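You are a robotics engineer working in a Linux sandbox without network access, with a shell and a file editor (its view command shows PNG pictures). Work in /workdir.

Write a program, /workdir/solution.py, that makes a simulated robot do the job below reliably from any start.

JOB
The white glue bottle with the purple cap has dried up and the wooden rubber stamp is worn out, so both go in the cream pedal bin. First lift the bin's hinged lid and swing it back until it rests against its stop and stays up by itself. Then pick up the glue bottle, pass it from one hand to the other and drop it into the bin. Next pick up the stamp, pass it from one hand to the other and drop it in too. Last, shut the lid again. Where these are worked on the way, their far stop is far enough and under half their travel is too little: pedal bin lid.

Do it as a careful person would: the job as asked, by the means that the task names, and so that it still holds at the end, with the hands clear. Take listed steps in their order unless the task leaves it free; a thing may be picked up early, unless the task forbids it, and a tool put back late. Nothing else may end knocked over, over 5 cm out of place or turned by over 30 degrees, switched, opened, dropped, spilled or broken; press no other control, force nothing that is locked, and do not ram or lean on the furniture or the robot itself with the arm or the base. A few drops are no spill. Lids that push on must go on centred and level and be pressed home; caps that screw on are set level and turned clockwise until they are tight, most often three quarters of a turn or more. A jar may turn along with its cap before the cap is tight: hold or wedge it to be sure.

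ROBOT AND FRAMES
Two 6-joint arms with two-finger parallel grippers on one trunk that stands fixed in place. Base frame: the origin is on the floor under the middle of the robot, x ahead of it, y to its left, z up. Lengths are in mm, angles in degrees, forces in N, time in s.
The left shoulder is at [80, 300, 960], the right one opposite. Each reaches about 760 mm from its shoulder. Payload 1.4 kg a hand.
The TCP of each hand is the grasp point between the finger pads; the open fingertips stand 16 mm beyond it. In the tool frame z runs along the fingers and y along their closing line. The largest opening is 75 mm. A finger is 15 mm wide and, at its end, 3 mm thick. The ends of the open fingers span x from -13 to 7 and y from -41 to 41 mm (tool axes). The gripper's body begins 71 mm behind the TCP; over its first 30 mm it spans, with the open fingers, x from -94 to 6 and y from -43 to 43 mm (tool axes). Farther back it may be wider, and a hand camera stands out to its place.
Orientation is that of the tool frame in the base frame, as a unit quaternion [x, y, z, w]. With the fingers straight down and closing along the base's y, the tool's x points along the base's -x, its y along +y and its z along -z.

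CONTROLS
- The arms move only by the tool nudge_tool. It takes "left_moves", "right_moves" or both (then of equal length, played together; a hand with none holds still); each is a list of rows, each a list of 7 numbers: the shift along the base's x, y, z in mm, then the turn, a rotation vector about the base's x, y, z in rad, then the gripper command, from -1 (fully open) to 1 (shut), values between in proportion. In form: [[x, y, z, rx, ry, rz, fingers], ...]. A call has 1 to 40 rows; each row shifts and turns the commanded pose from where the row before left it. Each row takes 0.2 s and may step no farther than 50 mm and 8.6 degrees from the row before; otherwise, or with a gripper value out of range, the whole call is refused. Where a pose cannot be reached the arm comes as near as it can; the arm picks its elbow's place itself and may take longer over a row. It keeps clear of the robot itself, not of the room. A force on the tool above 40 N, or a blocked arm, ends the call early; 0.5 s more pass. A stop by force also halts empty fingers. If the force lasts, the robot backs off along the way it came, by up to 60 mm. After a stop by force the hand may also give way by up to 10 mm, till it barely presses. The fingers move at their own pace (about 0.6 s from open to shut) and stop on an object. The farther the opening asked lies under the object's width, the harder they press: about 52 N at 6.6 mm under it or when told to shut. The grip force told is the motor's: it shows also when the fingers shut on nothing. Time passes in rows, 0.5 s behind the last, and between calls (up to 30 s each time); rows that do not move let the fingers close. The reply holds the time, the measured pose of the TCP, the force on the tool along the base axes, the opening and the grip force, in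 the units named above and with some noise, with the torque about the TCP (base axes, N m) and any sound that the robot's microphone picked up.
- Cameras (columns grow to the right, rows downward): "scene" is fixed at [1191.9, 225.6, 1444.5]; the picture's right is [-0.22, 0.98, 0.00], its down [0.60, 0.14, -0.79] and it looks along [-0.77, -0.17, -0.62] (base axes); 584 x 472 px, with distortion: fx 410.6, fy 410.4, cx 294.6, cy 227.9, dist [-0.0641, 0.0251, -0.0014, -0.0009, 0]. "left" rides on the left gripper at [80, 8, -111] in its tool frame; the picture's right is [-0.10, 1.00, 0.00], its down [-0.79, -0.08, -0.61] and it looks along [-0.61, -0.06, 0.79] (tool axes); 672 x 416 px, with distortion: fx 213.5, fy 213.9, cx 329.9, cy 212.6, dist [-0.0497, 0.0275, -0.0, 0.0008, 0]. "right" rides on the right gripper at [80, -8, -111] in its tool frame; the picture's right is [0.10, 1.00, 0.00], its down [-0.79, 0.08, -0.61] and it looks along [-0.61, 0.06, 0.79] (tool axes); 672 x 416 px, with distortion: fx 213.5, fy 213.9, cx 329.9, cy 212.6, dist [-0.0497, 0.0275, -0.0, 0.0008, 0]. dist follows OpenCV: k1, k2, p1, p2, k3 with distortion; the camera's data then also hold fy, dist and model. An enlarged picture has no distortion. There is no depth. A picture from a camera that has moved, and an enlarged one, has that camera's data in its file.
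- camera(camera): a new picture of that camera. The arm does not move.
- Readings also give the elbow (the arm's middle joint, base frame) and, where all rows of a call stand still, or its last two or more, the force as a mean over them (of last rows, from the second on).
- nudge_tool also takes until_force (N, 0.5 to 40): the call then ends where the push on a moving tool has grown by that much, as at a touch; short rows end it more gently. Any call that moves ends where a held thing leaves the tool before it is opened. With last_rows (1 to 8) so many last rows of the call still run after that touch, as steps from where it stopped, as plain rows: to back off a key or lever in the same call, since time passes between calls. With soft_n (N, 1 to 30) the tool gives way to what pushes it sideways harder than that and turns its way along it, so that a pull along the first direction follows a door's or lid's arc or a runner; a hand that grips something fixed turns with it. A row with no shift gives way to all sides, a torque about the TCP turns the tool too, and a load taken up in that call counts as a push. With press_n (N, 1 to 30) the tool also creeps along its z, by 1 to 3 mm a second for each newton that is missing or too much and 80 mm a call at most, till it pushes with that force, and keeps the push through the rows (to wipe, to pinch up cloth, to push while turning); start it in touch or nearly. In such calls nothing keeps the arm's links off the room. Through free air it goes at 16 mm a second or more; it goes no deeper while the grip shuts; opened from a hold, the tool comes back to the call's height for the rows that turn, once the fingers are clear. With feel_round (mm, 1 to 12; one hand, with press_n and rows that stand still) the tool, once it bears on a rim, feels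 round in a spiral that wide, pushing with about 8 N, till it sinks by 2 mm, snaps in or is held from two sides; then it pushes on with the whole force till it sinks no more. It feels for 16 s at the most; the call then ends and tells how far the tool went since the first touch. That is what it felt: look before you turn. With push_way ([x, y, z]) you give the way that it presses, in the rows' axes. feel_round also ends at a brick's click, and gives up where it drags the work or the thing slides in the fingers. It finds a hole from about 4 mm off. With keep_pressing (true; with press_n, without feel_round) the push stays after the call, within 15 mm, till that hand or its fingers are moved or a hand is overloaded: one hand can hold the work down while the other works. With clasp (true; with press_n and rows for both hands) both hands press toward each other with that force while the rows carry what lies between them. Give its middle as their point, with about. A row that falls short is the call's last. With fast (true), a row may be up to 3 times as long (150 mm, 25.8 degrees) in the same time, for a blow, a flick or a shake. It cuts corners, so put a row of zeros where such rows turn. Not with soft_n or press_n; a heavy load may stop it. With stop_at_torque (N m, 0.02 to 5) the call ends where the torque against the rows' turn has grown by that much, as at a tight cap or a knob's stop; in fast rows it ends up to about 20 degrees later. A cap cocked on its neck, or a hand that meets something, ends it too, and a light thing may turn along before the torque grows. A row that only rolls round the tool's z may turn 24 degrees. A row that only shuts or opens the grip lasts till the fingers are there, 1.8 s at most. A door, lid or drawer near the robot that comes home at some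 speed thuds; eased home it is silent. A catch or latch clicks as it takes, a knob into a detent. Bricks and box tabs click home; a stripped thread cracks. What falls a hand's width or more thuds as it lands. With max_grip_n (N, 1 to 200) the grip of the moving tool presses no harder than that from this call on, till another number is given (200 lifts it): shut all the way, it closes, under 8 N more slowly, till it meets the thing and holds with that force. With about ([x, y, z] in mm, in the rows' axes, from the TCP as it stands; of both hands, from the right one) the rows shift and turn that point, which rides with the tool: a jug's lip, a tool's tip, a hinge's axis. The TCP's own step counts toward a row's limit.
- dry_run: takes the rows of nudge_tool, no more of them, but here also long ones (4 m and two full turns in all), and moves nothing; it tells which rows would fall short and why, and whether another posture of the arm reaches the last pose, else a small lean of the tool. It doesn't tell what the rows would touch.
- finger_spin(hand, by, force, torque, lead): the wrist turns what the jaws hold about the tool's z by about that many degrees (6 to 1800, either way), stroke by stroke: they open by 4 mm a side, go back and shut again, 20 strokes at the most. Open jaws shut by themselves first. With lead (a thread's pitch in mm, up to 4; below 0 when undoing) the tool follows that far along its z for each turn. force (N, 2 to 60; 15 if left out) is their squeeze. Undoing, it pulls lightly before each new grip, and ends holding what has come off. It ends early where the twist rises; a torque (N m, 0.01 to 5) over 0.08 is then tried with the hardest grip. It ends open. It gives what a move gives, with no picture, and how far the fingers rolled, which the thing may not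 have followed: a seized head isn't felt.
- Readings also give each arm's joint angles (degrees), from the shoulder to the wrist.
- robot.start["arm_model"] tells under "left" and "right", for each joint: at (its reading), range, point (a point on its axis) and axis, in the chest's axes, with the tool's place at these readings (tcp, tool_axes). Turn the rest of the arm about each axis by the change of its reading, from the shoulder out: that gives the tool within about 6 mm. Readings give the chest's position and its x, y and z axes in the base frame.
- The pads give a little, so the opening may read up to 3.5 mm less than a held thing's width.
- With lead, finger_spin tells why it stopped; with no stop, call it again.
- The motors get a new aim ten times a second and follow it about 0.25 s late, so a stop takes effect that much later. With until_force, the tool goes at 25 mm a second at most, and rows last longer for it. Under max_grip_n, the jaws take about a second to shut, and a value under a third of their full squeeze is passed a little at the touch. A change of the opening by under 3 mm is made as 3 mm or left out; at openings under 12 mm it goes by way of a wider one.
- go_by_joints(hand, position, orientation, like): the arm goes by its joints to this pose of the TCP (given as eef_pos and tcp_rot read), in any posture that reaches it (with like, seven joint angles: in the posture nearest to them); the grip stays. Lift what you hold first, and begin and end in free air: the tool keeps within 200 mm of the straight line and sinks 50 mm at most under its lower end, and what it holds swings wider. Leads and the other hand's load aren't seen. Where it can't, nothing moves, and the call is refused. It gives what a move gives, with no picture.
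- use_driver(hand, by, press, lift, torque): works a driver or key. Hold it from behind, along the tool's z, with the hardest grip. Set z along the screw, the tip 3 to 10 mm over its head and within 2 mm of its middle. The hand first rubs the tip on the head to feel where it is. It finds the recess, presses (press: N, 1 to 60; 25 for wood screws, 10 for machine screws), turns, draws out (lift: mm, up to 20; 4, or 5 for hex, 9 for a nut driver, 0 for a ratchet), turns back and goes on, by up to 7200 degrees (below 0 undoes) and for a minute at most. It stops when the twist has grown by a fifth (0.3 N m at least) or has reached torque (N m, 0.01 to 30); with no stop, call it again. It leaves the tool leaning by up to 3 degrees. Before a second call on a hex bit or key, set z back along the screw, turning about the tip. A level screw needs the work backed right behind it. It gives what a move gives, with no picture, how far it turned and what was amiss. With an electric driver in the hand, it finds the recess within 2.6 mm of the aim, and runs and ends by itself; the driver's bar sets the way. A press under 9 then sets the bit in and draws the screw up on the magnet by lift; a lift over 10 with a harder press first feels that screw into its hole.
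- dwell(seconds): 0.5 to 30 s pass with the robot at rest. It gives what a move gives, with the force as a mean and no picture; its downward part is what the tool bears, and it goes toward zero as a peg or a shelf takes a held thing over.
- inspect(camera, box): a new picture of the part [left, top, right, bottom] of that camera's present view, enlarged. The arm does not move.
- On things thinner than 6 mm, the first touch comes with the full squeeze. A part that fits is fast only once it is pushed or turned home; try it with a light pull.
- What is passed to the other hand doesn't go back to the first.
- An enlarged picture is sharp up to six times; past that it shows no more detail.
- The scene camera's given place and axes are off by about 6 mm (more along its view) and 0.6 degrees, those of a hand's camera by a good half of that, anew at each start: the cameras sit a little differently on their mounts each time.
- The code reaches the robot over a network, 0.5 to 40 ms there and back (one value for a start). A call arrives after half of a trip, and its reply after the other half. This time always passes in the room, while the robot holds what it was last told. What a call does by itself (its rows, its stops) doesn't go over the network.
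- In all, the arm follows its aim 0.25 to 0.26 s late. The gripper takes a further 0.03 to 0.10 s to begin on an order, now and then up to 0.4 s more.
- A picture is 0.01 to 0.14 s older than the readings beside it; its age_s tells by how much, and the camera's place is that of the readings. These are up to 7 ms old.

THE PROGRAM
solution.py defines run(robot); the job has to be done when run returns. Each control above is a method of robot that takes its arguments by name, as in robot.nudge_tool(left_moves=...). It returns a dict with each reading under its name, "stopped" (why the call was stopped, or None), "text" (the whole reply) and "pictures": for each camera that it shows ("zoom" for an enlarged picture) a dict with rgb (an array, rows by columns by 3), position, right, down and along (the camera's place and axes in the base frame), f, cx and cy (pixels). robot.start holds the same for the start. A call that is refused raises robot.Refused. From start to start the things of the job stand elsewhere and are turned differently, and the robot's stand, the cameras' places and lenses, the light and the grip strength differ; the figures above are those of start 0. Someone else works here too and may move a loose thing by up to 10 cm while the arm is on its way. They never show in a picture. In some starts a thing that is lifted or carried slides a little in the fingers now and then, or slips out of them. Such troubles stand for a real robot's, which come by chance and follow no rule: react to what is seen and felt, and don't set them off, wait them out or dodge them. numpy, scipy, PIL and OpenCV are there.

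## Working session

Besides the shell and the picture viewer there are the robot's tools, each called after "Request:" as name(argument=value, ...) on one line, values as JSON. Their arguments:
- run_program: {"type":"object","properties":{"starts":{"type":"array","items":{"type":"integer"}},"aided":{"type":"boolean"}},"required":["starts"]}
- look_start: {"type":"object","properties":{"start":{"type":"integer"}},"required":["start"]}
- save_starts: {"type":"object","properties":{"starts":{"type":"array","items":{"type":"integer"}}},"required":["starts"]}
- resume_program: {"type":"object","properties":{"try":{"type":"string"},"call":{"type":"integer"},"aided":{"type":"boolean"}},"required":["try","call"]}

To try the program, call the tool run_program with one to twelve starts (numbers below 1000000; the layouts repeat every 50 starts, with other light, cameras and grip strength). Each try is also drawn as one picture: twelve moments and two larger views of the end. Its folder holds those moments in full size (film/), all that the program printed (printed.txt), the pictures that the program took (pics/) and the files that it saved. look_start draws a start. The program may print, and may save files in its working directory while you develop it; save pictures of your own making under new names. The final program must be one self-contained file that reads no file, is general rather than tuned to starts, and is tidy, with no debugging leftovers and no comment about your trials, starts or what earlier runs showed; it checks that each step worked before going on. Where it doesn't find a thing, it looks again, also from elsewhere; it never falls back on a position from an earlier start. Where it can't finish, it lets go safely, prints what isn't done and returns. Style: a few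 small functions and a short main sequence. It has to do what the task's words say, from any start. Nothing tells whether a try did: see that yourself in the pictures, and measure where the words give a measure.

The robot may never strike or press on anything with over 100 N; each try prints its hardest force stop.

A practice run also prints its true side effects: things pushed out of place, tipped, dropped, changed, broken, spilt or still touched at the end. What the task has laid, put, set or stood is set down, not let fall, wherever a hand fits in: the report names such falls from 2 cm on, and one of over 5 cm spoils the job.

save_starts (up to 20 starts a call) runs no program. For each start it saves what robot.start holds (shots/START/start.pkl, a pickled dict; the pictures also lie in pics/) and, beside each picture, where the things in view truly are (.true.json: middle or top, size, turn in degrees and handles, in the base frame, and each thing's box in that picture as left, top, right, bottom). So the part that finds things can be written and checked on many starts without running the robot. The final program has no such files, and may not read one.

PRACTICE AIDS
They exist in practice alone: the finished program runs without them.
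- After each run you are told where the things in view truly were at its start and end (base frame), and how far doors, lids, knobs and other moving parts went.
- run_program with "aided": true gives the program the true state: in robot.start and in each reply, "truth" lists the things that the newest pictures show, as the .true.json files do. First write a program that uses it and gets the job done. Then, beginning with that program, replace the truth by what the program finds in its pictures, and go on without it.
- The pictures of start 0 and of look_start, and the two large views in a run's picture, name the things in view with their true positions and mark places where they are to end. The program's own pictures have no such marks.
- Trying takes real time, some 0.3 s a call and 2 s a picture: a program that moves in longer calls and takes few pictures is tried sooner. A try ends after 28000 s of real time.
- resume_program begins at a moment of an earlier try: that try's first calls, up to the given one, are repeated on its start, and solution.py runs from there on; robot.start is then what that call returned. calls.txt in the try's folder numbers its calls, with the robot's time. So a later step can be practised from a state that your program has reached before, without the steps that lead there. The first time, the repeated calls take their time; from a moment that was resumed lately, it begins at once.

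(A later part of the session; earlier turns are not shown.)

View /workdir/view/m0.png

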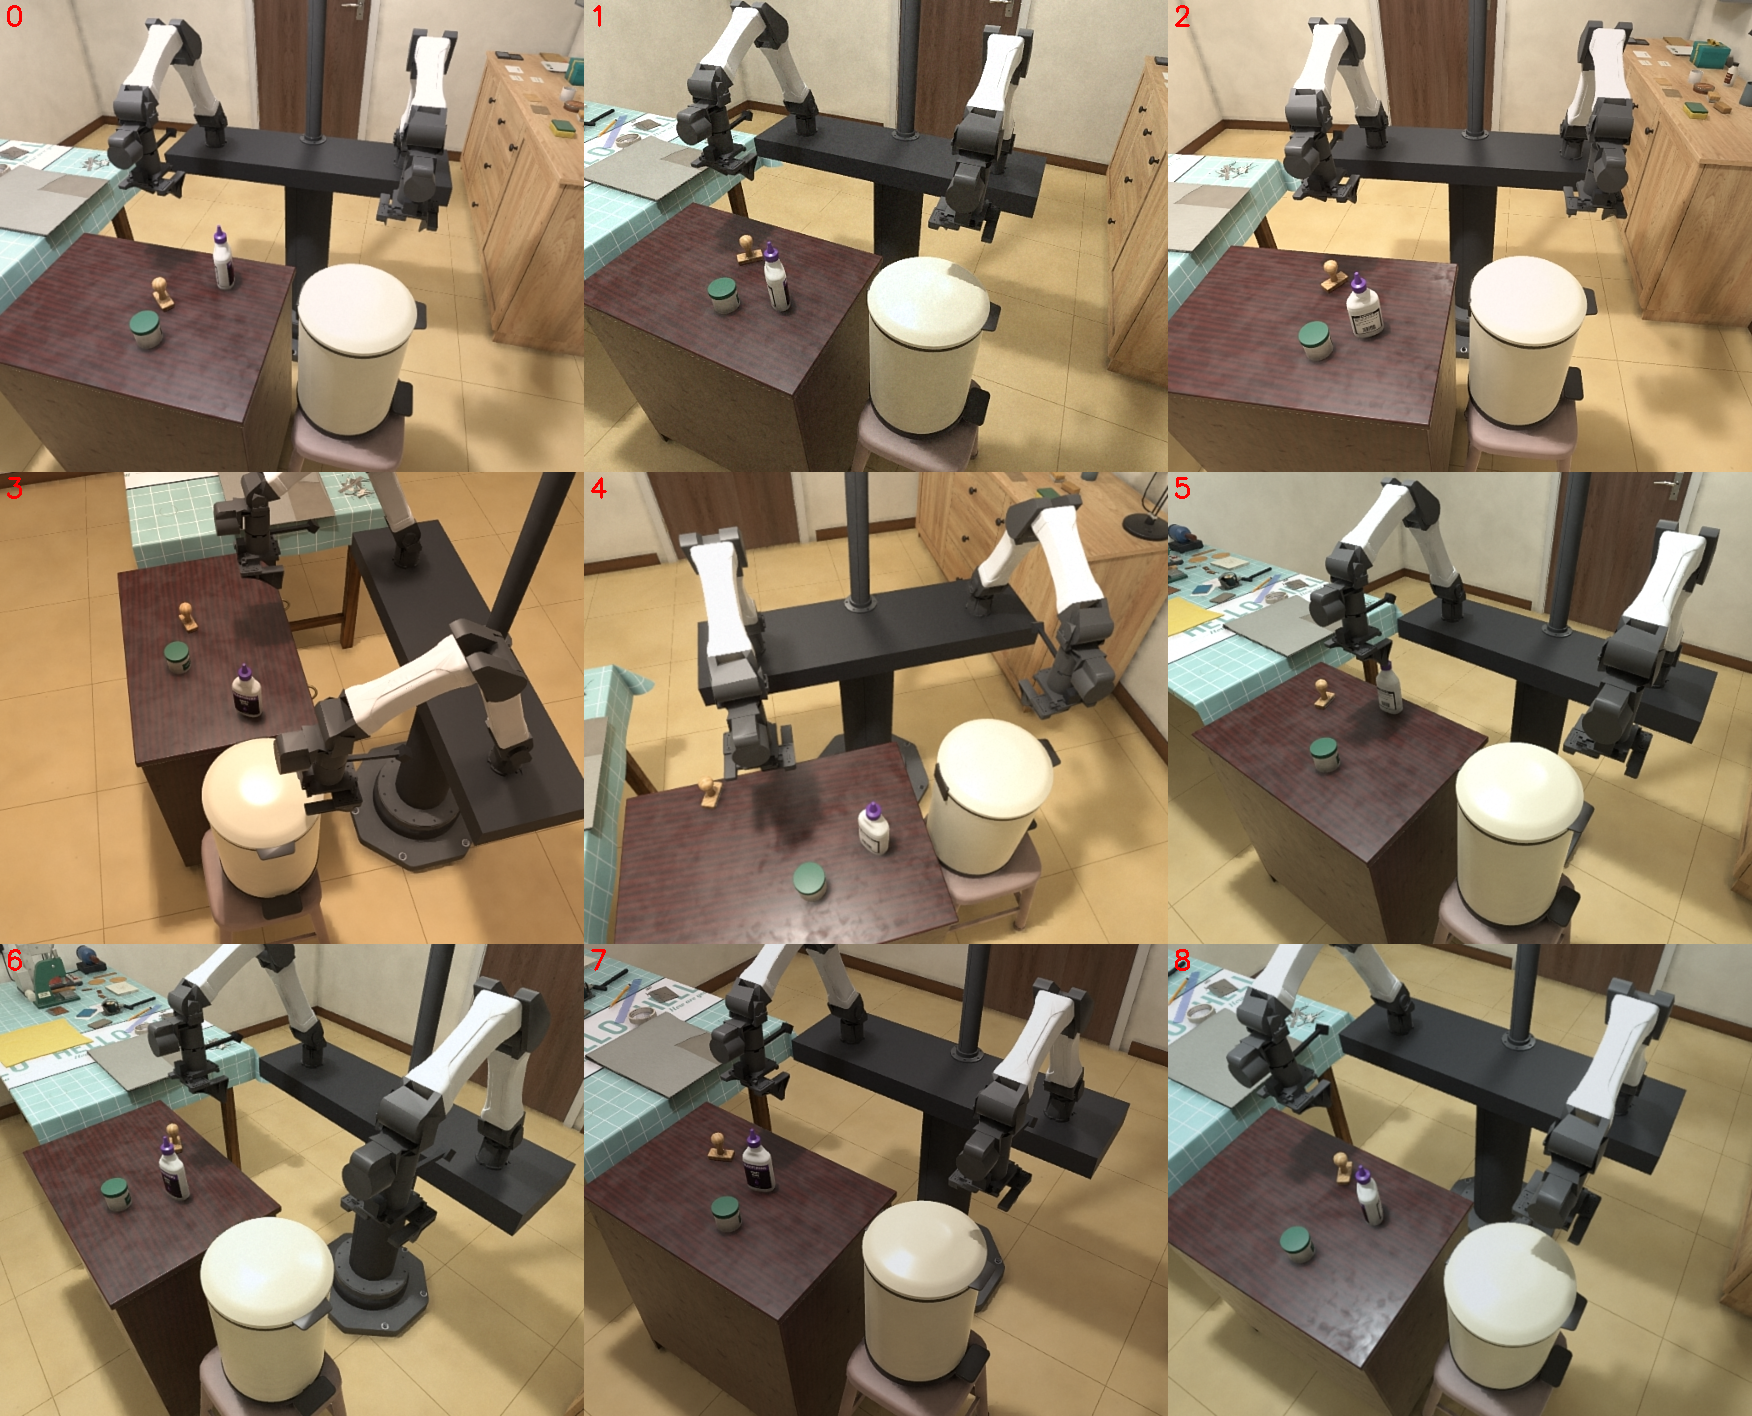

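View /workdir/view/m1.png

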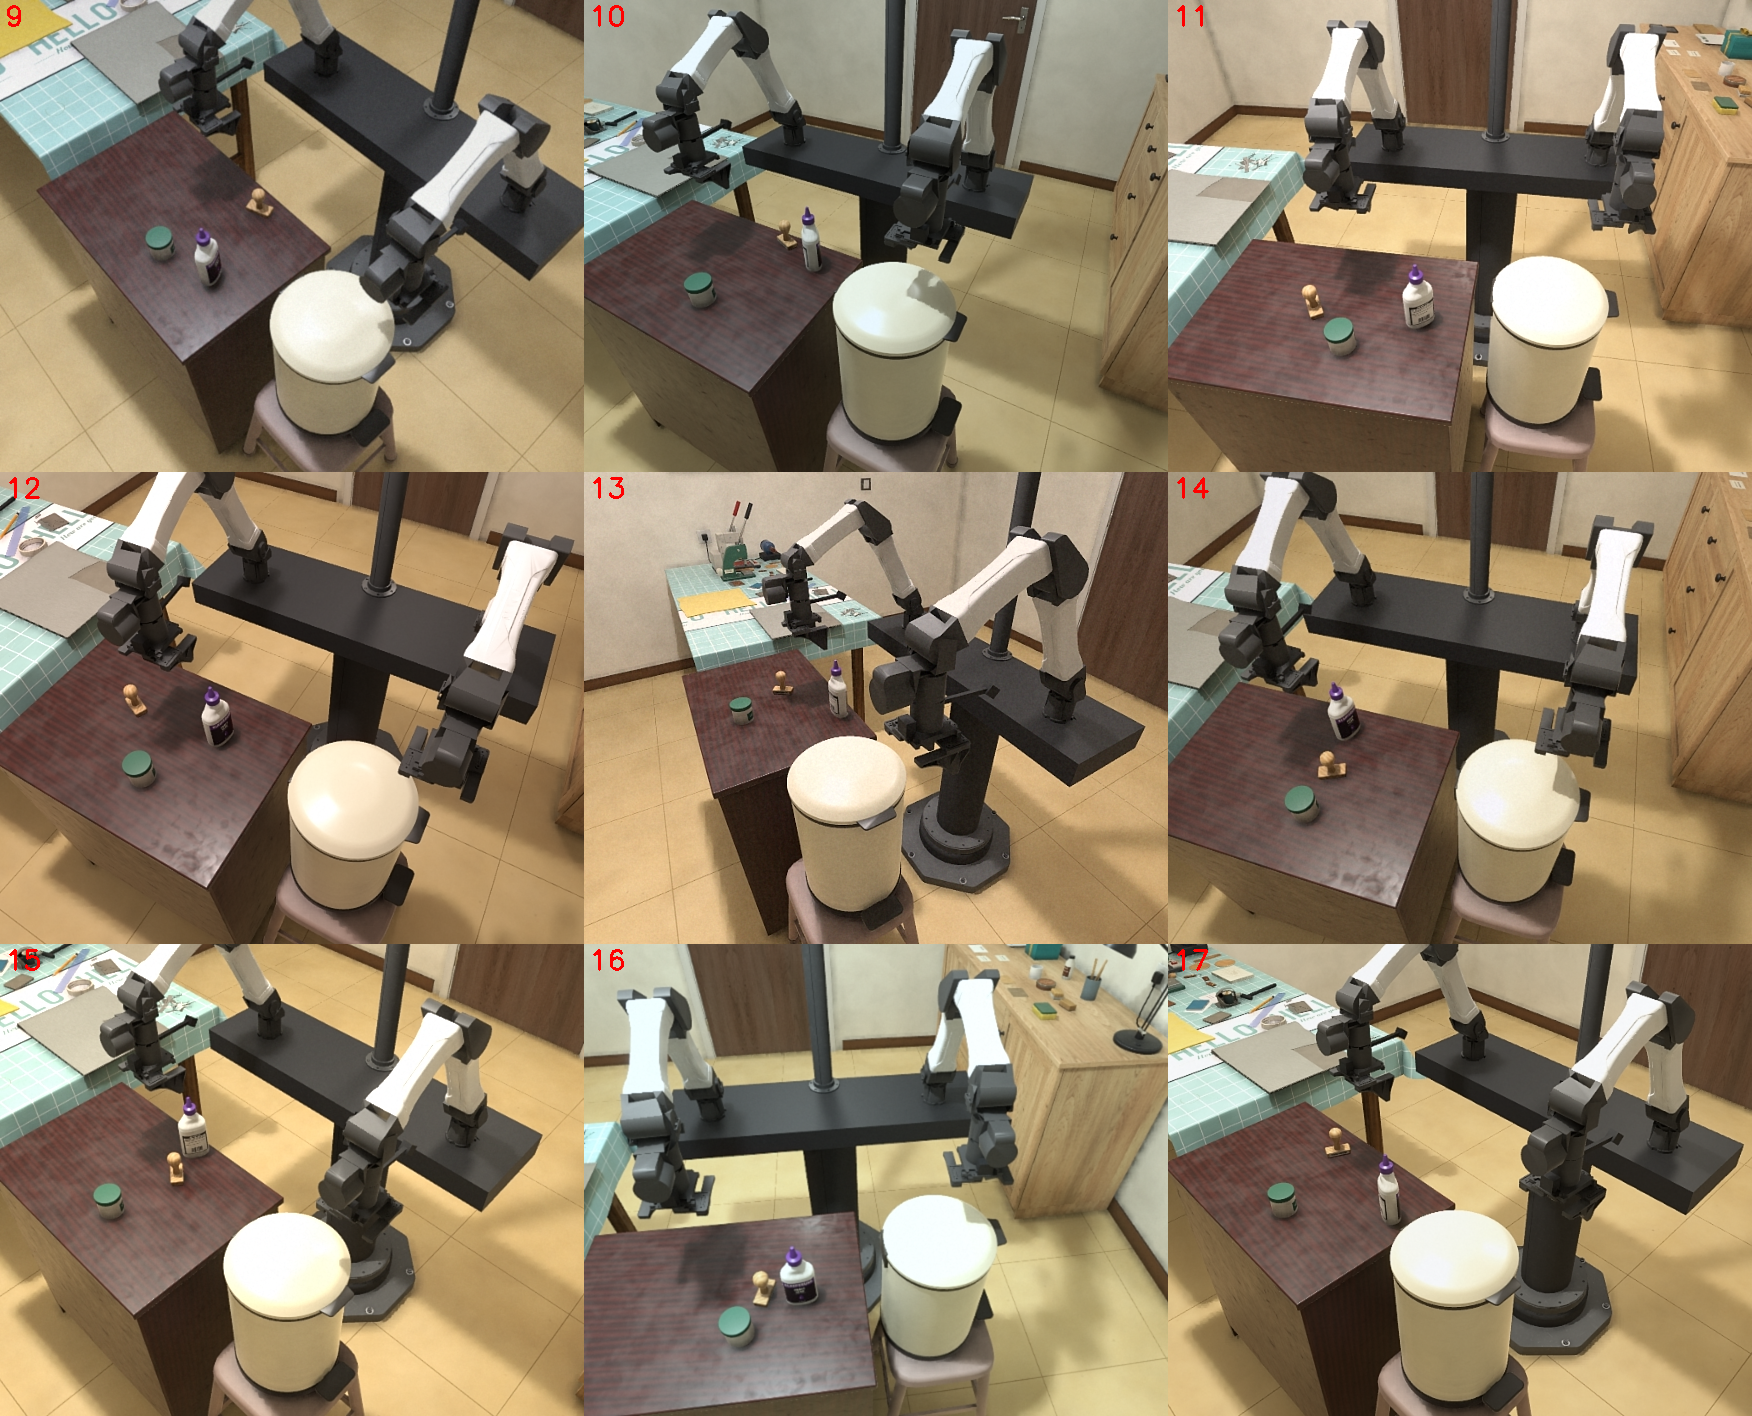

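```bash
cd /workdir; cat > dev/tr.py <<'E'
import json,sys,pickle,numpy as np
for i in map(int,sys.argv[1:]):
    T={}
    for c in ['left','right','scene']:
        for t in json.load(open(f'shots/{i}/pics/000_{c}.true.json'))['things']: T[t['name']]=t
    s=pickle.load(open(f'shots/{i}/start.pkl','rb'))
    p=s['pictures']['scene']
    print('==',i,'cam',p['position'],p['along'],p['f'],'chest',s['chest position'],s['left_eef_pos'],s['right_eef_pos'])
    for n,t in sorted(T.items()):
        print('   ',n,{k:v for k,v in t.items() if k not in('name','box','moves','tilt','now')})
E
python3 dev/tr.py 0 1 2 3 4 5 6 7 8 9 10 11 12 13 14 15 16 17 18 19 | sed 's/\.0\([],}]\)/\1/g'
```

```text
== 0 cam [1191.9  225.6 1444.5] [-0.7671 -0.1743 -0.6174] 410.6 chest [0.1, 0, 960] [397.6, 298.4, 885.9] [397.9, -300.1, 884.2]
    glue bottle {'centre': [514, -109, 802], 'size': [66, 42, 175], 'yaw': -162, 'foot_top_z': [715, 890]}
    glue jar {'centre': [720, -210, 742], 'size': [56, 56, 55], 'yaw': -90, 'foot_top_z': [715, 770]}
    glue jar lid {'centre': [720, -210, 767], 'size': [60, 60, 11], 'yaw': -90, 'foot_top_z': [761, 772]}
    pedal bin {'centre': [590, 220, 612], 'size': [250, 250, 345], 'yaw': 180, 'foot_top_z': [440, 785]}
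    pedal bin lid {'centre': [590, 221, 803], 'handles': [[590, 357, 791]], 'axis': [1, 0, 0], 'pivot': [590, 95, 789], 'shut_open': [0, 94]}
    rubber stamp {'centre': [617, -227, 754], 'size': [62, 32, 78], 'yaw': -130, 'foot_top_z': [715, 793]}
    top chest drawer {'centre': [581, -269, 608], 'handles': [[389, -429, 633], [389, -109, 633]], 'axis': [-1, 0, 0], 'shut_open': [0, 290]}
== 1 cam [1145.4  413.8 1435.7] [-0.7385 -0.317  -0.5951] 423.4 chest [0.1, 0.2, 959.9] [398.9, 300.6, 885.5] [397.5, -299.8, 884.5]
    glue bottle {'centre': [613, -53, 802], 'size': [66, 42, 175], 'yaw': -135, 'foot_top_z': [715, 890]}
    glue jar {'centre': [670, -160, 742], 'size': [56, 56, 55], 'yaw': -90, 'foot_top_z': [715, 770]}
    glue jar lid {'centre': [670, -160, 767], 'size': [60, 60, 11], 'yaw': -90, 'foot_top_z': [761, 772]}
    pedal {'centre': [540, 420, 479], 'handles': [[540, 423, 484]], 'axis': [-1, 0, 0], 'pivot': [540, 175, 476], 'shut_open': [0, 6]}
    pedal bin {'centre': [540, 270, 612], 'size': [250, 250, 345], 'yaw': 180, 'foot_top_z': [440, 785]}
    pedal bin lid {'centre': [540, 271, 803], 'handles': [[540, 407, 791]], 'axis': [1, 0, 0], 'pivot': [540, 145, 789], 'shut_open': [0, 94]}
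    rubber stamp {'centre': [522, -205, 754], 'size': [62, 32, 78], 'yaw': -45, 'foot_top_z': [715, 793]}
    second chest drawer {'centre': [531, -219, 465], 'handles': [[339, -379, 490], [339, -59, 490]], 'axis': [-1, 0, 0], 'shut_open': [0, 290]}
    top chest drawer {'centre': [531, -219, 608], 'handles': [[339, -379, 633], [339, -59, 633]], 'axis': [-1, 0, 0], 'shut_open': [0, 290]}
== 2 cam [1207.6  103.6 1452.8] [-0.7819 -0.0815 -0.6181] 414.2 chest [0, -0, 959.9] [396.3, 300.8, 886.8] [398.7, -298.1, 885.8]
    glue bottle {'centre': [657, -170, 802], 'size': [66, 42, 175], 'yaw': -61, 'foot_top_z': [715, 890]}
    glue jar {'centre': [720, -260, 742], 'size': [56, 56, 55], 'yaw': -90, 'foot_top_z': [715, 770]}
    glue jar lid {'centre': [720, -260, 767], 'size': [60, 60, 11], 'yaw': -90, 'foot_top_z': [761, 772]}
    pedal bin {'centre': [590, 170, 612], 'size': [250, 250, 345], 'yaw': 180, 'foot_top_z': [440, 785]}
    pedal bin lid {'centre': [590, 171, 803], 'handles': [[590, 307, 791]], 'axis': [1, 0, 0], 'pivot': [590, 45, 789], 'shut_open': [0, 94]}
    rubber stamp {'centre': [533, -291, 754], 'size': [62, 32, 78], 'yaw': -35, 'foot_top_z': [715, 793]}
    top chest drawer {'centre': [581, -319, 608], 'handles': [[389, -479, 633], [389, -159, 633]], 'axis': [-1, 0, 0], 'shut_open': [0, 290]}
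== 3 cam [ 601.5  774.9 1915.1] [-0.1256 -0.5568 -0.8211] 608.4 chest [0.2, 0.1, 960] [393.9, 300, 891.7] [397.1, -300.2, 885.4]
    glue bottle {'centre': [525, -37, 802], 'size': [66, 42, 175], 'yaw': 149, 'foot_top_z': [715, 890]}
    glue jar {'centre': [670, -210, 742], 'size': [56, 56, 55], 'yaw': -90, 'foot_top_z': [715, 770]}
    glue jar lid {'centre': [670, -210, 767], 'size': [60, 60, 11], 'yaw': -90, 'foot_top_z': [761, 772]}
    pedal {'centre': [540, 370, 479], 'handles': [[540, 373, 484]], 'axis': [-1, 0, 0], 'pivot': [540, 125, 476], 'shut_open': [0, 6]}
    pedal bin {'centre': [540, 220, 612], 'size': [250, 250, 345], 'yaw': 180, 'foot_top_z': [440, 785]}
    pedal bin lid {'centre': [540, 221, 803], 'handles': [[540, 357, 791]], 'axis': [1, 0, 0], 'pivot': [540, 95, 789], 'shut_open': [0, 94]}
    rubber stamp {'centre': [630, -339, 754], 'size': [62, 32, 78], 'yaw': 106, 'foot_top_z': [715, 793]}
    second chest drawer {'centre': [531, -269, 465], 'handles': [[339, -429, 490], [339, -109, 490]], 'axis': [-1, 0, 0], 'shut_open': [0, 290]}
    top chest drawer {'centre': [531, -269, 608], 'handles': [[339, -429, 633], [339, -109, 633]], 'axis': [-1, 0, 0], 'shut_open': [0, 290]}
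== 4 cam [ 943.5 -201.  1644.8] [-0.6304  0.1678 -0.7579] 463.5 chest [-0.1, 0.1, 959.8] [398.3, 299.7, 885] [394.1, -299.5, 884.7]
    glue bottle {'centre': [560, -119, 802], 'size': [66, 42, 175], 'yaw': -149, 'foot_top_z': [715, 890]}
    glue jar {'centre': [620, -260, 742], 'size': [56, 56, 55], 'yaw': -90, 'foot_top_z': [715, 770]}
    glue jar lid {'centre': [620, -260, 767], 'size': [60, 60, 11], 'yaw': -90, 'foot_top_z': [761, 772]}
    pedal {'centre': [490, 320, 479], 'handles': [[490, 323, 484]], 'axis': [-1, 0, 0], 'pivot': [490, 75, 476], 'shut_open': [0, 6]}
    pedal bin {'centre': [490, 170, 612], 'size': [250, 250, 345], 'yaw': 180, 'foot_top_z': [440, 785]}
    pedal bin lid {'centre': [490, 171, 803], 'handles': [[490, 307, 791]], 'axis': [1, 0, 0], 'pivot': [490, 45, 789], 'shut_open': [0, 94]}
    rubber stamp {'centre': [367, -442, 754], 'size': [62, 32, 78], 'yaw': 160, 'foot_top_z': [715, 793]}
    second chest drawer {'centre': [481, -319, 465], 'handles': [[289, -479, 490], [289, -159, 490]], 'axis': [-1, 0, 0], 'shut_open': [0, 290]}
    top chest drawer {'centre': [481, -319, 608], 'handles': [[289, -479, 633], [289, -159, 633]], 'axis': [-1, 0, 0], 'shut_open': [0, 290]}
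== 5 cam [1008.2  391.1 1421.3] [-0.653  -0.4492 -0.6098] 417.3 chest [-0.1, -0.2, 960.1] [399.3, 299.1, 887.2] [398, -297.6, 885.7]
    glue bottle {'centre': [377, -280, 802], 'size': [66, 42, 175], 'yaw': -85, 'foot_top_z': [715, 890]}
    glue jar {'centre': [620, -260, 742], 'size': [56, 56, 55], 'yaw': -90, 'foot_top_z': [715, 770]}
    glue jar lid {'centre': [620, -260, 767], 'size': [60, 60, 11], 'yaw': -90, 'foot_top_z': [761, 772]}
    pedal {'centre': [490, 320, 479], 'handles': [[490, 323, 484]], 'axis': [-1, 0, 0], 'pivot': [490, 75, 476], 'shut_open': [0, 6]}
    pedal bin {'centre': [490, 170, 612], 'size': [250, 250, 345], 'yaw': 180, 'foot_top_z': [440, 785]}
    pedal bin lid {'centre': [490, 171, 803], 'handles': [[490, 307, 791]], 'axis': [1, 0, 0], 'pivot': [490, 45, 789], 'shut_open': [0, 94]}
    rubber stamp {'centre': [464, -448, 754], 'size': [62, 32, 78], 'yaw': -163, 'foot_top_z': [715, 793]}
    second chest drawer {'centre': [481, -319, 465], 'handles': [[289, -479, 490], [289, -159, 490]], 'axis': [-1, 0, 0], 'shut_open': [0, 290]}
    top chest drawer {'centre': [481, -319, 608], 'handles': [[289, -479, 633], [289, -159, 633]], 'axis': [-1, 0, 0], 'shut_open': [0, 290]}
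== 6 cam [ 878.5  584.4 1458.9] [-0.4826 -0.5775 -0.6584] 435.7 chest [0.2, -0, 959.8] [394.3, 302.7, 890.5] [396.8, -300.5, 884.6]
    glue bottle {'centre': [593, -199, 802], 'size': [66, 42, 175], 'yaw': 102, 'foot_top_z': [715, 890]}
    glue jar {'centre': [720, -260, 742], 'size': [56, 56, 55], 'yaw': -90, 'foot_top_z': [715, 770]}
    glue jar lid {'centre': [720, -260, 767], 'size': [60, 60, 11], 'yaw': -90, 'foot_top_z': [761, 772]}
    pedal bin {'centre': [590, 170, 612], 'size': [250, 250, 345], 'yaw': 180, 'foot_top_z': [440, 785]}
    pedal bin lid {'centre': [590, 171, 803], 'handles': [[590, 307, 791]], 'axis': [1, 0, 0], 'pivot': [590, 45, 789], 'shut_open': [0, 94]}
    rubber stamp {'centre': [505, -371, 754], 'size': [62, 32, 78], 'yaw': 68, 'foot_top_z': [715, 793]}
    top chest drawer {'centre': [581, -319, 608], 'handles': [[389, -479, 633], [389, -159, 633]], 'axis': [-1, 0, 0], 'shut_open': [0, 290]}
== 7 cam [1244.3  573.6 1742.1] [-0.6069 -0.4056 -0.6834] 608.4 chest [0, 0.2, 959.9] [398.3, 300.5, 885] [395.4, -303.1, 884.4]
    glue bottle {'centre': [539, -228, 802], 'size': [66, 42, 175], 'yaw': 110, 'foot_top_z': [715, 890]}
    glue jar {'centre': [670, -210, 742], 'size': [56, 56, 55], 'yaw': -90, 'foot_top_z': [715, 770]}
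    glue jar lid {'centre': [670, -210, 767], 'size': [60, 60, 11], 'yaw': -90, 'foot_top_z': [761, 772]}
    pedal {'centre': [540, 370, 479], 'handles': [[540, 373, 484]], 'axis': [-1, 0, 0], 'pivot': [540, 125, 476], 'shut_open': [0, 6]}
    pedal bin {'centre': [540, 220, 612], 'size': [250, 250, 345], 'yaw': 180, 'foot_top_z': [440, 785]}
    pedal bin lid {'centre': [540, 221, 803], 'handles': [[540, 357, 791]], 'axis': [1, 0, 0], 'pivot': [540, 95, 789], 'shut_open': [0, 94]}
    rubber stamp {'centre': [519, -380, 754], 'size': [62, 32, 78], 'yaw': -64, 'foot_top_z': [715, 793]}
    second chest drawer {'centre': [531, -269, 465], 'handles': [[339, -429, 490], [339, -109, 490]], 'axis': [-1, 0, 0], 'shut_open': [0, 290]}
    top chest drawer {'centre': [531, -269, 608], 'handles': [[339, -429, 633], [339, -109, 633]], 'axis': [-1, 0, 0], 'shut_open': [0, 290]}
== 8 cam [ 913.2  392.9 1617.1] [-0.5317 -0.3049 -0.7901] 472.5 chest [-0.1, 0, 959.8] [398.9, 297.4, 885.7] [398.2, -300.5, 884.2]
    glue bottle {'centre': [514, -82, 802], 'size': [66, 42, 175], 'yaw': 43, 'foot_top_z': [715, 890]}
    glue jar {'centre': [670, -160, 742], 'size': [56, 56, 55], 'yaw': -90, 'foot_top_z': [715, 770]}
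    glue jar lid {'centre': [670, -160, 767], 'size': [60, 60, 11], 'yaw': -90, 'foot_top_z': [761, 772]}
    pedal {'centre': [540, 420, 479], 'handles': [[540, 423, 484]], 'axis': [-1, 0, 0], 'pivot': [540, 175, 476], 'shut_open': [0, 6]}
    pedal bin {'centre': [540, 270, 612], 'size': [250, 250, 345], 'yaw': 180, 'foot_top_z': [440, 785]}
    pedal bin lid {'centre': [540, 271, 803], 'handles': [[540, 407, 791]], 'axis': [1, 0, 0], 'pivot': [540, 145, 789], 'shut_open': [0, 94]}
    rubber stamp {'centre': [458, -207, 754], 'size': [62, 32, 78], 'yaw': 31, 'foot_top_z': [715, 793]}
    second chest drawer {'centre': [531, -219, 465], 'handles': [[339, -379, 490], [339, -59, 490]], 'axis': [-1, 0, 0], 'shut_open': [0, 290]}
    top chest drawer {'centre': [531, -219, 608], 'handles': [[339, -379, 633], [339, -59, 633]], 'axis': [-1, 0, 0], 'shut_open': [0, 290]}
== 9 cam [ 975.9  594.  1892.1] [-0.3993 -0.4355 -0.8068] 608.4 chest [0.1, -0.1, 959.9] [397.4, 302.7, 884.4] [396.1, -303, 884.5]
    glue bottle {'centre': [626, -82, 802], 'size': [66, 42, 175], 'yaw': -149, 'foot_top_z': [715, 890]}
    glue jar {'centre': [670, -210, 742], 'size': [56, 56, 55], 'yaw': -90, 'foot_top_z': [715, 770]}
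    glue jar lid {'centre': [670, -210, 767], 'size': [60, 60, 11], 'yaw': -90, 'foot_top_z': [761, 772]}
    pedal {'centre': [540, 370, 479], 'handles': [[540, 373, 484]], 'axis': [-1, 0, 0], 'pivot': [540, 125, 476], 'shut_open': [0, 6]}
    pedal bin {'centre': [540, 220, 612], 'size': [250, 250, 345], 'yaw': 180, 'foot_top_z': [440, 785]}
    pedal bin lid {'centre': [540, 221, 803], 'handles': [[540, 357, 791]], 'axis': [1, 0, 0], 'pivot': [540, 95, 789], 'shut_open': [0, 94]}
    rubber stamp {'centre': [426, -146, 754], 'size': [62, 32, 78], 'yaw': -69, 'foot_top_z': [715, 793]}
    second chest drawer {'centre': [531, -269, 465], 'handles': [[339, -429, 490], [339, -109, 490]], 'axis': [-1, 0, 0], 'shut_open': [0, 290]}
    top chest drawer {'centre': [531, -269, 608], 'handles': [[339, -429, 633], [339, -109, 633]], 'axis': [-1, 0, 0], 'shut_open': [0, 290]}
== 10 cam [1013.7  502.3 1396.5] [-0.718  -0.3785 -0.5841] 400.3 chest [-0, 0, 960.1] [397.3, 302.5, 885] [397.6, -299.2, 884.1]
    glue bottle {'centre': [396, -4, 802], 'size': [66, 42, 175], 'yaw': -139, 'foot_top_z': [715, 890]}
    glue jar {'centre': [620, -160, 742], 'size': [56, 56, 55], 'yaw': -90, 'foot_top_z': [715, 770]}
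    glue jar lid {'centre': [620, -160, 767], 'size': [60, 60, 11], 'yaw': -90, 'foot_top_z': [761, 772]}
    pedal {'centre': [490, 420, 479], 'handles': [[490, 423, 484]], 'axis': [-1, 0, 0], 'pivot': [490, 175, 476], 'shut_open': [0, 6]}
    pedal bin {'centre': [490, 270, 612], 'size': [250, 250, 345], 'yaw': 180, 'foot_top_z': [440, 785]}
    pedal bin lid {'centre': [490, 271, 803], 'handles': [[490, 407, 791]], 'axis': [1, 0, 0], 'pivot': [490, 145, 789], 'shut_open': [0, 94]}
    rubber stamp {'centre': [361, -116, 754], 'size': [62, 32, 78], 'yaw': 69, 'foot_top_z': [715, 793]}
    second chest drawer {'centre': [481, -219, 465], 'handles': [[289, -379, 490], [289, -59, 490]], 'axis': [-1, 0, 0], 'shut_open': [0, 290]}
    top chest drawer {'centre': [481, -219, 608], 'handles': [[289, -379, 633], [289, -59, 633]], 'axis': [-1, 0, 0], 'shut_open': [0, 290]}
== 11 cam [1169.3   80.3 1492.4] [-0.7619 -0.1083 -0.6386] 432.0 chest [-0.1, -0, 959.9] [394.1, 300.2, 889] [397.7, -303, 884.4]
    glue bottle {'centre': [580, -109, 802], 'size': [66, 42, 175], 'yaw': -50, 'foot_top_z': [715, 890]}
    glue jar {'centre': [670, -260, 742], 'size': [56, 56, 55], 'yaw': -90, 'foot_top_z': [715, 770]}
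    glue jar lid {'centre': [670, -260, 767], 'size': [60, 60, 11], 'yaw': -90, 'foot_top_z': [761, 772]}
    pedal {'centre': [540, 320, 479], 'handles': [[540, 323, 484]], 'axis': [-1, 0, 0], 'pivot': [540, 75, 476], 'shut_open': [0, 6]}
    pedal bin {'centre': [540, 170, 612], 'size': [250, 250, 345], 'yaw': 180, 'foot_top_z': [440, 785]}
    pedal bin lid {'centre': [540, 171, 803], 'handles': [[540, 307, 791]], 'axis': [1, 0, 0], 'pivot': [540, 45, 789], 'shut_open': [0, 94]}
    rubber stamp {'centre': [587, -358, 754], 'size': [62, 32, 78], 'yaw': -145, 'foot_top_z': [715, 793]}
    second chest drawer {'centre': [531, -319, 465], 'handles': [[339, -479, 490], [339, -159, 490]], 'axis': [-1, 0, 0], 'shut_open': [0, 290]}
    top chest drawer {'centre': [531, -319, 608], 'handles': [[339, -479, 633], [339, -159, 633]], 'axis': [-1, 0, 0], 'shut_open': [0, 290]}
== 12 cam [ 910.6  275.2 1610. ] [-0.5525 -0.3027 -0.7766] 476.2 chest [0.1, 0, 959.8] [397.6, 297.6, 884.8] [397.9, -298.6, 884.1]
    glue bottle {'centre': [454, -168, 802], 'size': [66, 42, 175], 'yaw': 170, 'foot_top_z': [715, 890]}
    glue jar {'centre': [620, -260, 742], 'size': [56, 56, 55], 'yaw': -90, 'foot_top_z': [715, 770]}
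    glue jar lid {'centre': [620, -260, 767], 'size': [60, 60, 11], 'yaw': -90, 'foot_top_z': [761, 772]}
    pedal {'centre': [490, 320, 479], 'handles': [[490, 323, 484]], 'axis': [-1, 0, 0], 'pivot': [490, 75, 476], 'shut_open': [0, 6]}
    pedal bin {'centre': [490, 170, 612], 'size': [250, 250, 345], 'yaw': 180, 'foot_top_z': [440, 785]}
    pedal bin lid {'centre': [490, 171, 803], 'handles': [[490, 307, 791]], 'axis': [1, 0, 0], 'pivot': [490, 45, 789], 'shut_open': [0, 94]}
    rubber stamp {'centre': [478, -395, 754], 'size': [62, 32, 78], 'yaw': 66, 'foot_top_z': [715, 793]}
    second chest drawer {'centre': [481, -319, 465], 'handles': [[289, -479, 490], [289, -159, 490]], 'axis': [-1, 0, 0], 'shut_open': [0, 290]}
    top chest drawer {'centre': [481, -319, 608], 'handles': [[289, -479, 633], [289, -159, 633]], 'axis': [-1, 0, 0], 'shut_open': [0, 290]}
== 13 cam [ 763.4  697.1 1354.8] [-0.4227 -0.7228 -0.5467] 374.9 chest [0.1, -0.1, 959.9] [397.4, 300, 885.3] [398.3, -300.8, 884.2]
    glue bottle {'centre': [415, -150, 802], 'size': [66, 42, 175], 'yaw': -88, 'foot_top_z': [715, 890]}
    glue jar {'centre': [670, -260, 742], 'size': [56, 56, 55], 'yaw': -90, 'foot_top_z': [715, 770]}
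    glue jar lid {'centre': [670, -260, 767], 'size': [60, 60, 11], 'yaw': -90, 'foot_top_z': [761, 772]}
    pedal {'centre': [540, 320, 479], 'handles': [[540, 323, 484]], 'axis': [-1, 0, 0], 'pivot': [540, 75, 476], 'shut_open': [0, 6]}
    pedal bin {'centre': [540, 170, 612], 'size': [250, 250, 345], 'yaw': 180, 'foot_top_z': [440, 785]}
    pedal bin lid {'centre': [540, 171, 803], 'handles': [[540, 307, 791]], 'axis': [1, 0, 0], 'pivot': [540, 45, 789], 'shut_open': [0, 94]}
    rubber stamp {'centre': [524, -343, 754], 'size': [62, 32, 78], 'yaw': 145, 'foot_top_z': [715, 793]}
    second chest drawer {'centre': [531, -319, 465], 'handles': [[339, -479, 490], [339, -159, 490]], 'axis': [-1, 0, 0], 'shut_open': [0, 290]}
    top chest drawer {'centre': [531, -319, 608], 'handles': [[339, -479, 633], [339, -159, 633]], 'axis': [-1, 0, 0], 'shut_open': [0, 290]}
== 14 cam [ 951.1  237.1 1577.4] [-0.6361 -0.1823 -0.7498] 439.7 chest [-0.1, -0, 959.9] [398.5, 299.4, 885.4] [394.3, -301.2, 884.5]
    glue bottle {'centre': [397, -215, 802], 'size': [66, 42, 175], 'yaw': 162, 'foot_top_z': [715, 890]}
    glue jar {'centre': [620, -210, 742], 'size': [56, 56, 55], 'yaw': -90, 'foot_top_z': [715, 770]}
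    glue jar lid {'centre': [620, -210, 767], 'size': [60, 60, 11], 'yaw': -90, 'foot_top_z': [761, 772]}
    pedal {'centre': [490, 370, 479], 'handles': [[490, 373, 484]], 'axis': [-1, 0, 0], 'pivot': [490, 125, 476], 'shut_open': [0, 6]}
    pedal bin {'centre': [490, 220, 612], 'size': [250, 250, 345], 'yaw': 180, 'foot_top_z': [440, 785]}
    pedal bin lid {'centre': [490, 221, 803], 'handles': [[490, 357, 791]], 'axis': [1, 0, 0], 'pivot': [490, 95, 789], 'shut_open': [0, 94]}
    rubber stamp {'centre': [518, -196, 754], 'size': [62, 32, 78], 'yaw': -65, 'foot_top_z': [715, 793]}
    second chest drawer {'centre': [481, -269, 465], 'handles': [[289, -429, 490], [289, -109, 490]], 'axis': [-1, 0, 0], 'shut_open': [0, 290]}
    top chest drawer {'centre': [481, -269, 608], 'handles': [[289, -429, 633], [289, -109, 633]], 'axis': [-1, 0, 0], 'shut_open': [0, 290]}
== 15 cam [1043.8  695.3 1771. ] [-0.502  -0.4721 -0.7247] 608.4 chest [-0.1, 0, 959.9] [397.2, 301.6, 885] [397.4, -299.9, 884.3]
    glue bottle {'centre': [414, -214, 802], 'size': [66, 42, 175], 'yaw': -26, 'foot_top_z': [715, 890]}
    glue jar {'centre': [670, -210, 742], 'size': [56, 56, 55], 'yaw': -90, 'foot_top_z': [715, 770]}
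    glue jar lid {'centre': [670, -210, 767], 'size': [60, 60, 11], 'yaw': -90, 'foot_top_z': [761, 772]}
    pedal {'centre': [540, 370, 479], 'handles': [[540, 373, 484]], 'axis': [-1, 0, 0], 'pivot': [540, 125, 476], 'shut_open': [0, 6]}
    pedal bin {'centre': [540, 220, 612], 'size': [250, 250, 345], 'yaw': 180, 'foot_top_z': [440, 785]}
    pedal bin lid {'centre': [540, 221, 803], 'handles': [[540, 357, 791]], 'axis': [1, 0, 0], 'pivot': [540, 95, 789], 'shut_open': [0, 94]}
    rubber stamp {'centre': [501, -181, 754], 'size': [62, 32, 78], 'yaw': -128, 'foot_top_z': [715, 793]}
    second chest drawer {'centre': [531, -269, 465], 'handles': [[339, -429, 490], [339, -109, 490]], 'axis': [-1, 0, 0], 'shut_open': [0, 290]}
    top chest drawer {'centre': [531, -269, 608], 'handles': [[339, -429, 633], [339, -109, 633]], 'axis': [-1, 0, 0], 'shut_open': [0, 290]}
== 16 cam [1057.4    8.1 1553.8] [-0.7175  0.1027 -0.6889] 441.8 chest [0, -0, 959.8] [396, 300, 886.3] [397.6, -299.6, 884.5]
    glue bottle {'centre': [550, -85, 802], 'size': [66, 42, 175], 'yaw': 94, 'foot_top_z': [715, 890]}
    glue jar {'centre': [620, -210, 742], 'size': [56, 56, 55], 'yaw': -90, 'foot_top_z': [715, 770]}
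    glue jar lid {'centre': [620, -210, 767], 'size': [60, 60, 11], 'yaw': -90, 'foot_top_z': [761, 772]}
    pedal {'centre': [490, 370, 479], 'handles': [[490, 373, 484]], 'axis': [-1, 0, 0], 'pivot': [490, 125, 476], 'shut_open': [0, 6]}
    pedal bin {'centre': [490, 220, 612], 'size': [250, 250, 345], 'yaw': 180, 'foot_top_z': [440, 785]}
    pedal bin lid {'centre': [490, 221, 803], 'handles': [[490, 357, 791]], 'axis': [1, 0, 0], 'pivot': [490, 95, 789], 'shut_open': [0, 94]}
    rubber stamp {'centre': [536, -163, 754], 'size': [62, 32, 78], 'yaw': 163, 'foot_top_z': [715, 793]}
    second chest drawer {'centre': [481, -269, 465], 'handles': [[289, -429, 490], [289, -109, 490]], 'axis': [-1, 0, 0], 'shut_open': [0, 290]}
    top chest drawer {'centre': [481, -269, 608], 'handles': [[289, -429, 633], [289, -109, 633]], 'axis': [-1, 0, 0], 'shut_open': [0, 290]}
== 17 cam [1153.4  754.3 1640.3] [-0.5464 -0.5567 -0.6258] 592.4 chest [-0, -0.1, 960] [396.6, 297.6, 885.4] [396.8, -300.6, 884.4]
    glue bottle {'centre': [558, -72, 802], 'size': [66, 42, 175], 'yaw': -116, 'foot_top_z': [715, 890]}
    glue jar {'centre': [720, -260, 742], 'size': [56, 56, 55], 'yaw': -90, 'foot_top_z': [715, 770]}
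    glue jar lid {'centre': [720, -260, 767], 'size': [60, 60, 11], 'yaw': -90, 'foot_top_z': [761, 772]}
    pedal bin {'centre': [590, 170, 612], 'size': [250, 250, 345], 'yaw': 180, 'foot_top_z': [440, 785]}
    pedal bin lid {'centre': [590, 171, 803], 'handles': [[590, 307, 791]], 'axis': [1, 0, 0], 'pivot': [590, 45, 789], 'shut_open': [0, 94]}
    rubber stamp {'centre': [503, -354, 754], 'size': [62, 32, 78], 'yaw': 155, 'foot_top_z': [715, 793]}
    top chest drawer {'centre': [581, -319, 608], 'handles': [[389, -479, 633], [389, -159, 633]], 'axis': [-1, 0, 0], 'shut_open': [0, 290]}
== 18 cam [ 555.   697.7 1510.1] [-0.2114 -0.6534 -0.7269] 454.0 chest [-0.2, 0.3, 960.1] [398.4, 299.5, 886.1] [396.6, -298.4, 884.7]
    glue bottle {'centre': [538, -141, 802], 'size': [66, 42, 175], 'yaw': -41, 'foot_top_z': [715, 890]}
    glue jar {'centre': [620, -210, 742], 'size': [56, 56, 55], 'yaw': -90, 'foot_top_z': [715, 770]}
    glue jar lid {'centre': [620, -210, 767], 'size': [60, 60, 11], 'yaw': -90, 'foot_top_z': [761, 772]}
    pedal {'centre': [490, 370, 479], 'handles': [[490, 373, 484]], 'axis': [-1, 0, 0], 'pivot': [490, 125, 476], 'shut_open': [0, 6]}
    pedal bin {'centre': [490, 220, 612], 'size': [250, 250, 345], 'yaw': 180, 'foot_top_z': [440, 785]}
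    pedal bin lid {'centre': [490, 221, 803], 'handles': [[490, 357, 791]], 'axis': [1, 0, 0], 'pivot': [490, 95, 789], 'shut_open': [0, 94]}
    rubber stamp {'centre': [485, -314, 754], 'size': [62, 32, 78], 'yaw': 93, 'foot_top_z': [715, 793]}
    second chest drawer {'centre': [481, -269, 465], 'handles': [[289, -429, 490], [289, -109, 490]], 'axis': [-1, 0, 0], 'shut_open': [0, 290]}
    top chest drawer {'centre': [481, -269, 608], 'handles': [[289, -429, 633], [289, -109, 633]], 'axis': [-1, 0, 0], 'shut_open': [0, 290]}
== 19 cam [ 848.8  889.4 1665.5] [-0.3651 -0.6524 -0.6642] 596.7 chest [0.2, -0, 959.9] [394, 297.5, 889.1] [397.9, -299.9, 884.5]
    glue bottle {'centre': [499, -60, 802], 'size': [66, 42, 175], 'yaw': -165, 'foot_top_z': [715, 890]}
    glue jar {'centre': [670, -260, 742], 'size': [56, 56, 55], 'yaw': -90, 'foot_top_z': [715, 770]}
    glue jar lid {'centre': [670, -260, 767], 'size': [60, 60, 11], 'yaw': -90, 'foot_top_z': [761, 772]}
    pedal {'centre': [540, 320, 479], 'handles': [[540, 323, 484]], 'axis': [-1, 0, 0], 'pivot': [540, 75, 476], 'shut_open': [0, 6]}
    pedal bin {'centre': [540, 170, 612], 'size': [250, 250, 345], 'yaw': 180, 'foot_top_z': [440, 785]}
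    pedal bin lid {'centre': [540, 171, 803], 'handles': [[540, 307, 791]], 'axis': [1, 0, 0], 'pivot': [540, 45, 789], 'shut_open': [0, 94]}
    rubber stamp {'centre': [433, -393, 754], 'size': [62, 32, 78], 'yaw': 124, 'foot_top_z': [715, 793]}
    second chest drawer {'centre': [531, -319, 465], 'handles': [[339, -479, 490], [339, -159, 490]], 'axis': [-1, 0, 0], 'shut_open': [0, 290]}
    top chest drawer {'centre': [531, -319, 608], 'handles': [[339, -479, 633], [339, -159, 633]], 'axis': [-1, 0, 0], 'shut_open': [0, 290]}
```

```bash
cd /workdir; cat > solution.py <<'E'
import numpy as np, pickle, time
from scipy.spatial.transform import Rotation as Rot
LOG=[]
def show(tag,r):
    LOG.append((tag,r))
    print('##',tag, list(r.get('pictures',{})), r['stopped']); print(r['text'])
def run(robot):
    print(robot.start.keys())
    print(robot.start.get('truth'))
    for box in ([370,270,467,349],[130,260,227,339],[180,215,277,294],[350,150,467,245],[100,120,217,215]):
        r=robot.inspect(camera='scene',box=box); show('inspect',r)
    print({k:(v if k!='rgb' else v.shape) for k,v in r['pictures']['zoom'].items()})
    r=robot.nudge_tool(left_moves=[[0,20,10,0,0,0,-1]]*8); show('n1',r)
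    print(r.keys())
    r=robot.nudge_tool(left_moves=[[0,0,0,0,0,0,-1]]*2); show('n0',r)
    r=robot.nudge_tool(left_moves=[[0,0,0,0,0,0,-1]]*2); show('n0',r)
    r=robot.nudge_tool(left_moves=[[15,-5,0,0,0,0,-1]]*8); show('n2',r)
    r=robot.camera(camera='left'); show('cam',r); print(r.get('truth'))
    r=robot.dry_run(left_moves=[[400,0,0,0,0,0,-1]]); print(r)
    r=robot.dwell(seconds=0.5); show('dwell',r)
    r=robot.nudge_tool(left_moves=[[0,0,0,0,0,0,1]]); show('shut',r)
    r=robot.camera(camera='left'); show('cam',r)
    pickle.dump(LOG,open('log.pkl','wb'))
E
```

```text
(no output)
```

Request:
run_program(starts=[0], aided=true)

```text
start 0: the program ran to its end; ended at 8 s after 14 calls; force stops 0; side effects: none; picture: runs/002_start0/film.png
truly, at the start (base frame, mm): pedal bin lid middle [590.0, 221.0, 803.0], turned to -0.0 degrees (shut 0.0, open 94.0); glue bottle middle [514.0, -109.0, 802.0], turned -162.0 degrees; rubber stamp middle [617.0, -227.0, 754.0], turned -130.0 degrees; top chest drawer middle [581.0, -269.0, 608.0], slid to 0.0 (shut 0.0, open 290.0); glue jar lid middle [720.0, -210.0, 767.0], turned -90.0 degrees; glue jar middle [720.0, -210.0, 742.0], turned -90.0 degrees; pedal bin middle [590.0, 220.0, 612.0], turned 180.0 degrees
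truly, at the end (base frame, mm): pedal bin lid middle [590.0, 221.0, 803.0], turned to -0.0 degrees (shut 0.0, open 94.0); glue bottle middle [514.0, -109.0, 802.0], turned -162.0 degrees; rubber stamp middle [617.0, -227.0, 754.0], turned -130.0 degrees; top chest drawer middle [581.0, -269.0, 608.0], slid to 0.0 (shut 0.0, open 290.0); glue jar lid middle [720.0, -210.0, 767.0], turned -90.0 degrees; glue jar middle [720.0, -210.0, 742.0], turned -90.0 degrees
truly, parts that move: pedal bin lid turns from 0 (shut) to 94 (open) degrees: -0 at the start, -0 to -0 on the way, -0 at the end; top chest drawer slides from 0 (shut) to 290 (open) mm: 0 at the start, 0 to 0 on the way, 0 at the end
: [590.0, 95.0, 789.0], 'now': -0.0, 'shut_open': [0.0, 94.0]}, {'name': 'glue bottle', 'centre': [514.0, -109.0, 802.0], 'size': [66.0, 42.0, 175.0], 'yaw': -162.0, 'tilt': 0, 'foot_top_z': [715.0, 890.0]}, {'name': 'rubber stamp', 'centre': [617.0, -227.0, 754.0], 'size': [62.0, 32.0, 78.0], 'yaw': -130.0, 'tilt': 0, 'foot_top_z': [715.0, 793.0]}, {'name': 'top chest drawer', 'centre': [581.0, -269.0, 608.0], 'handles': [[389.0, -429.0, 633.0], [389.0, -109.0, 633.0]], 'moves': 'slides', 'axis': [-1.0, 0.0, 0.0], 'now': 0.0, 'shut_open': [0.0, 290.0]}, {'name': 'glue jar lid', 'centre': [720.0, -210.0, 767.0], 'size': [60.0, 60.0, 11.0], 'yaw': -90.0, 'tilt': 0, 'foot_top_z': [761.0, 772.0]}, {'name': 'glue jar', 'centre': [720.0, -210.0, 742.0], 'size': [56.0, 56.0, 55.0], 'yaw': -90.0, 'tilt': 0, 'foot_top_z': [715.0, 770.0]}], 'pictures': {}}
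## dwell [] None
time: 6.4
left_eef_pos: [440.4, 445.5, 967.5]
left_tcp_rot: [0.004, 1.0, 0.0, 0.006]
left_ft_force: [-6.6, -2.0, -2.4]
left_mean force: [-6.61, -1.95, -2.37]
left_moment: [0.05, -0.05, 0.0]
left_finger_gap: 75.0
left_grip_force: 0.1
left_joint angles: [-19.0, 42.8, 0.0, 48.4, 88.1, 89.8, -19.5]
left_elbow: [249.1, 365.2, 1153.9]
right_eef_pos: [397.9, -300.2, 884.2]
right_tcp_rot: [-0.003, 1.0, 0.001, 0.001]
right_ft_force: [0.2, -0.9, 0.8]
right_mean force: [-0.2, 0.04, -0.07]
right_moment: [-0.02, 0.01, -0.01]
right_finger_gap: 75.0
right_grip_force: 0.2
right_joint angles: [-0.1, 26.8, 0.0, 93.2, 59.8, 89.9, -0.3]
right_elbow: [198.9, -299.9, 1196.0]
chest position: [0.1, 0.0, 960.0]
chest axes: [[1.0, 0.0, 0.0], [0.0, 1.0, 0.0], [0.0, 0.0, 1.0]]
## shut [] None
time: 7.5
left_eef_pos: [441.0, 444.7, 965.5]
left_tcp_rot: [0.004, 1.0, -0.001, 0.006]
left_ft_force: [1.4, 1.4, 0.3]
left_mean force: [-0.12, 0.14, 0.19]
left_moment: [-0.03, -0.02, 0.0]
left_finger_gap: 0.0
left_grip_force: 40.4
left_joint angles: [-18.9, 42.7, 0.0, 49.1, 87.5, 89.7, -19.4]
left_elbow: [248.0, 364.1, 1154.0]
right_eef_pos: [397.9, -300.2, 884.2]
right_tcp_rot: [-0.003, 1.0, 0.001, 0.001]
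right_ft_force: [-0.1, -0.2, 0.5]
right_mean force: [0.13, -0.07, 0.0]
right_moment: [0.0, 0.02, 0.01]
right_finger_gap: 75.0
right_grip_force: 0.0
right_joint angles: [-0.1, 26.8, 0.0, 93.2, 59.8, 89.9, -0.3]
right_elbow: [198.9, -299.9, 1196.0]
left joints allow a turn about the tool's z of: [100.0, -140.0]
chest position: [0.1, 0.0, 960.0]
chest axes: [[1.0, 0.0, 0.0], [0.0, 1.0, 0.0], [0.0, 0.0, 1.0]]
## cam ['left'] None
taken
```

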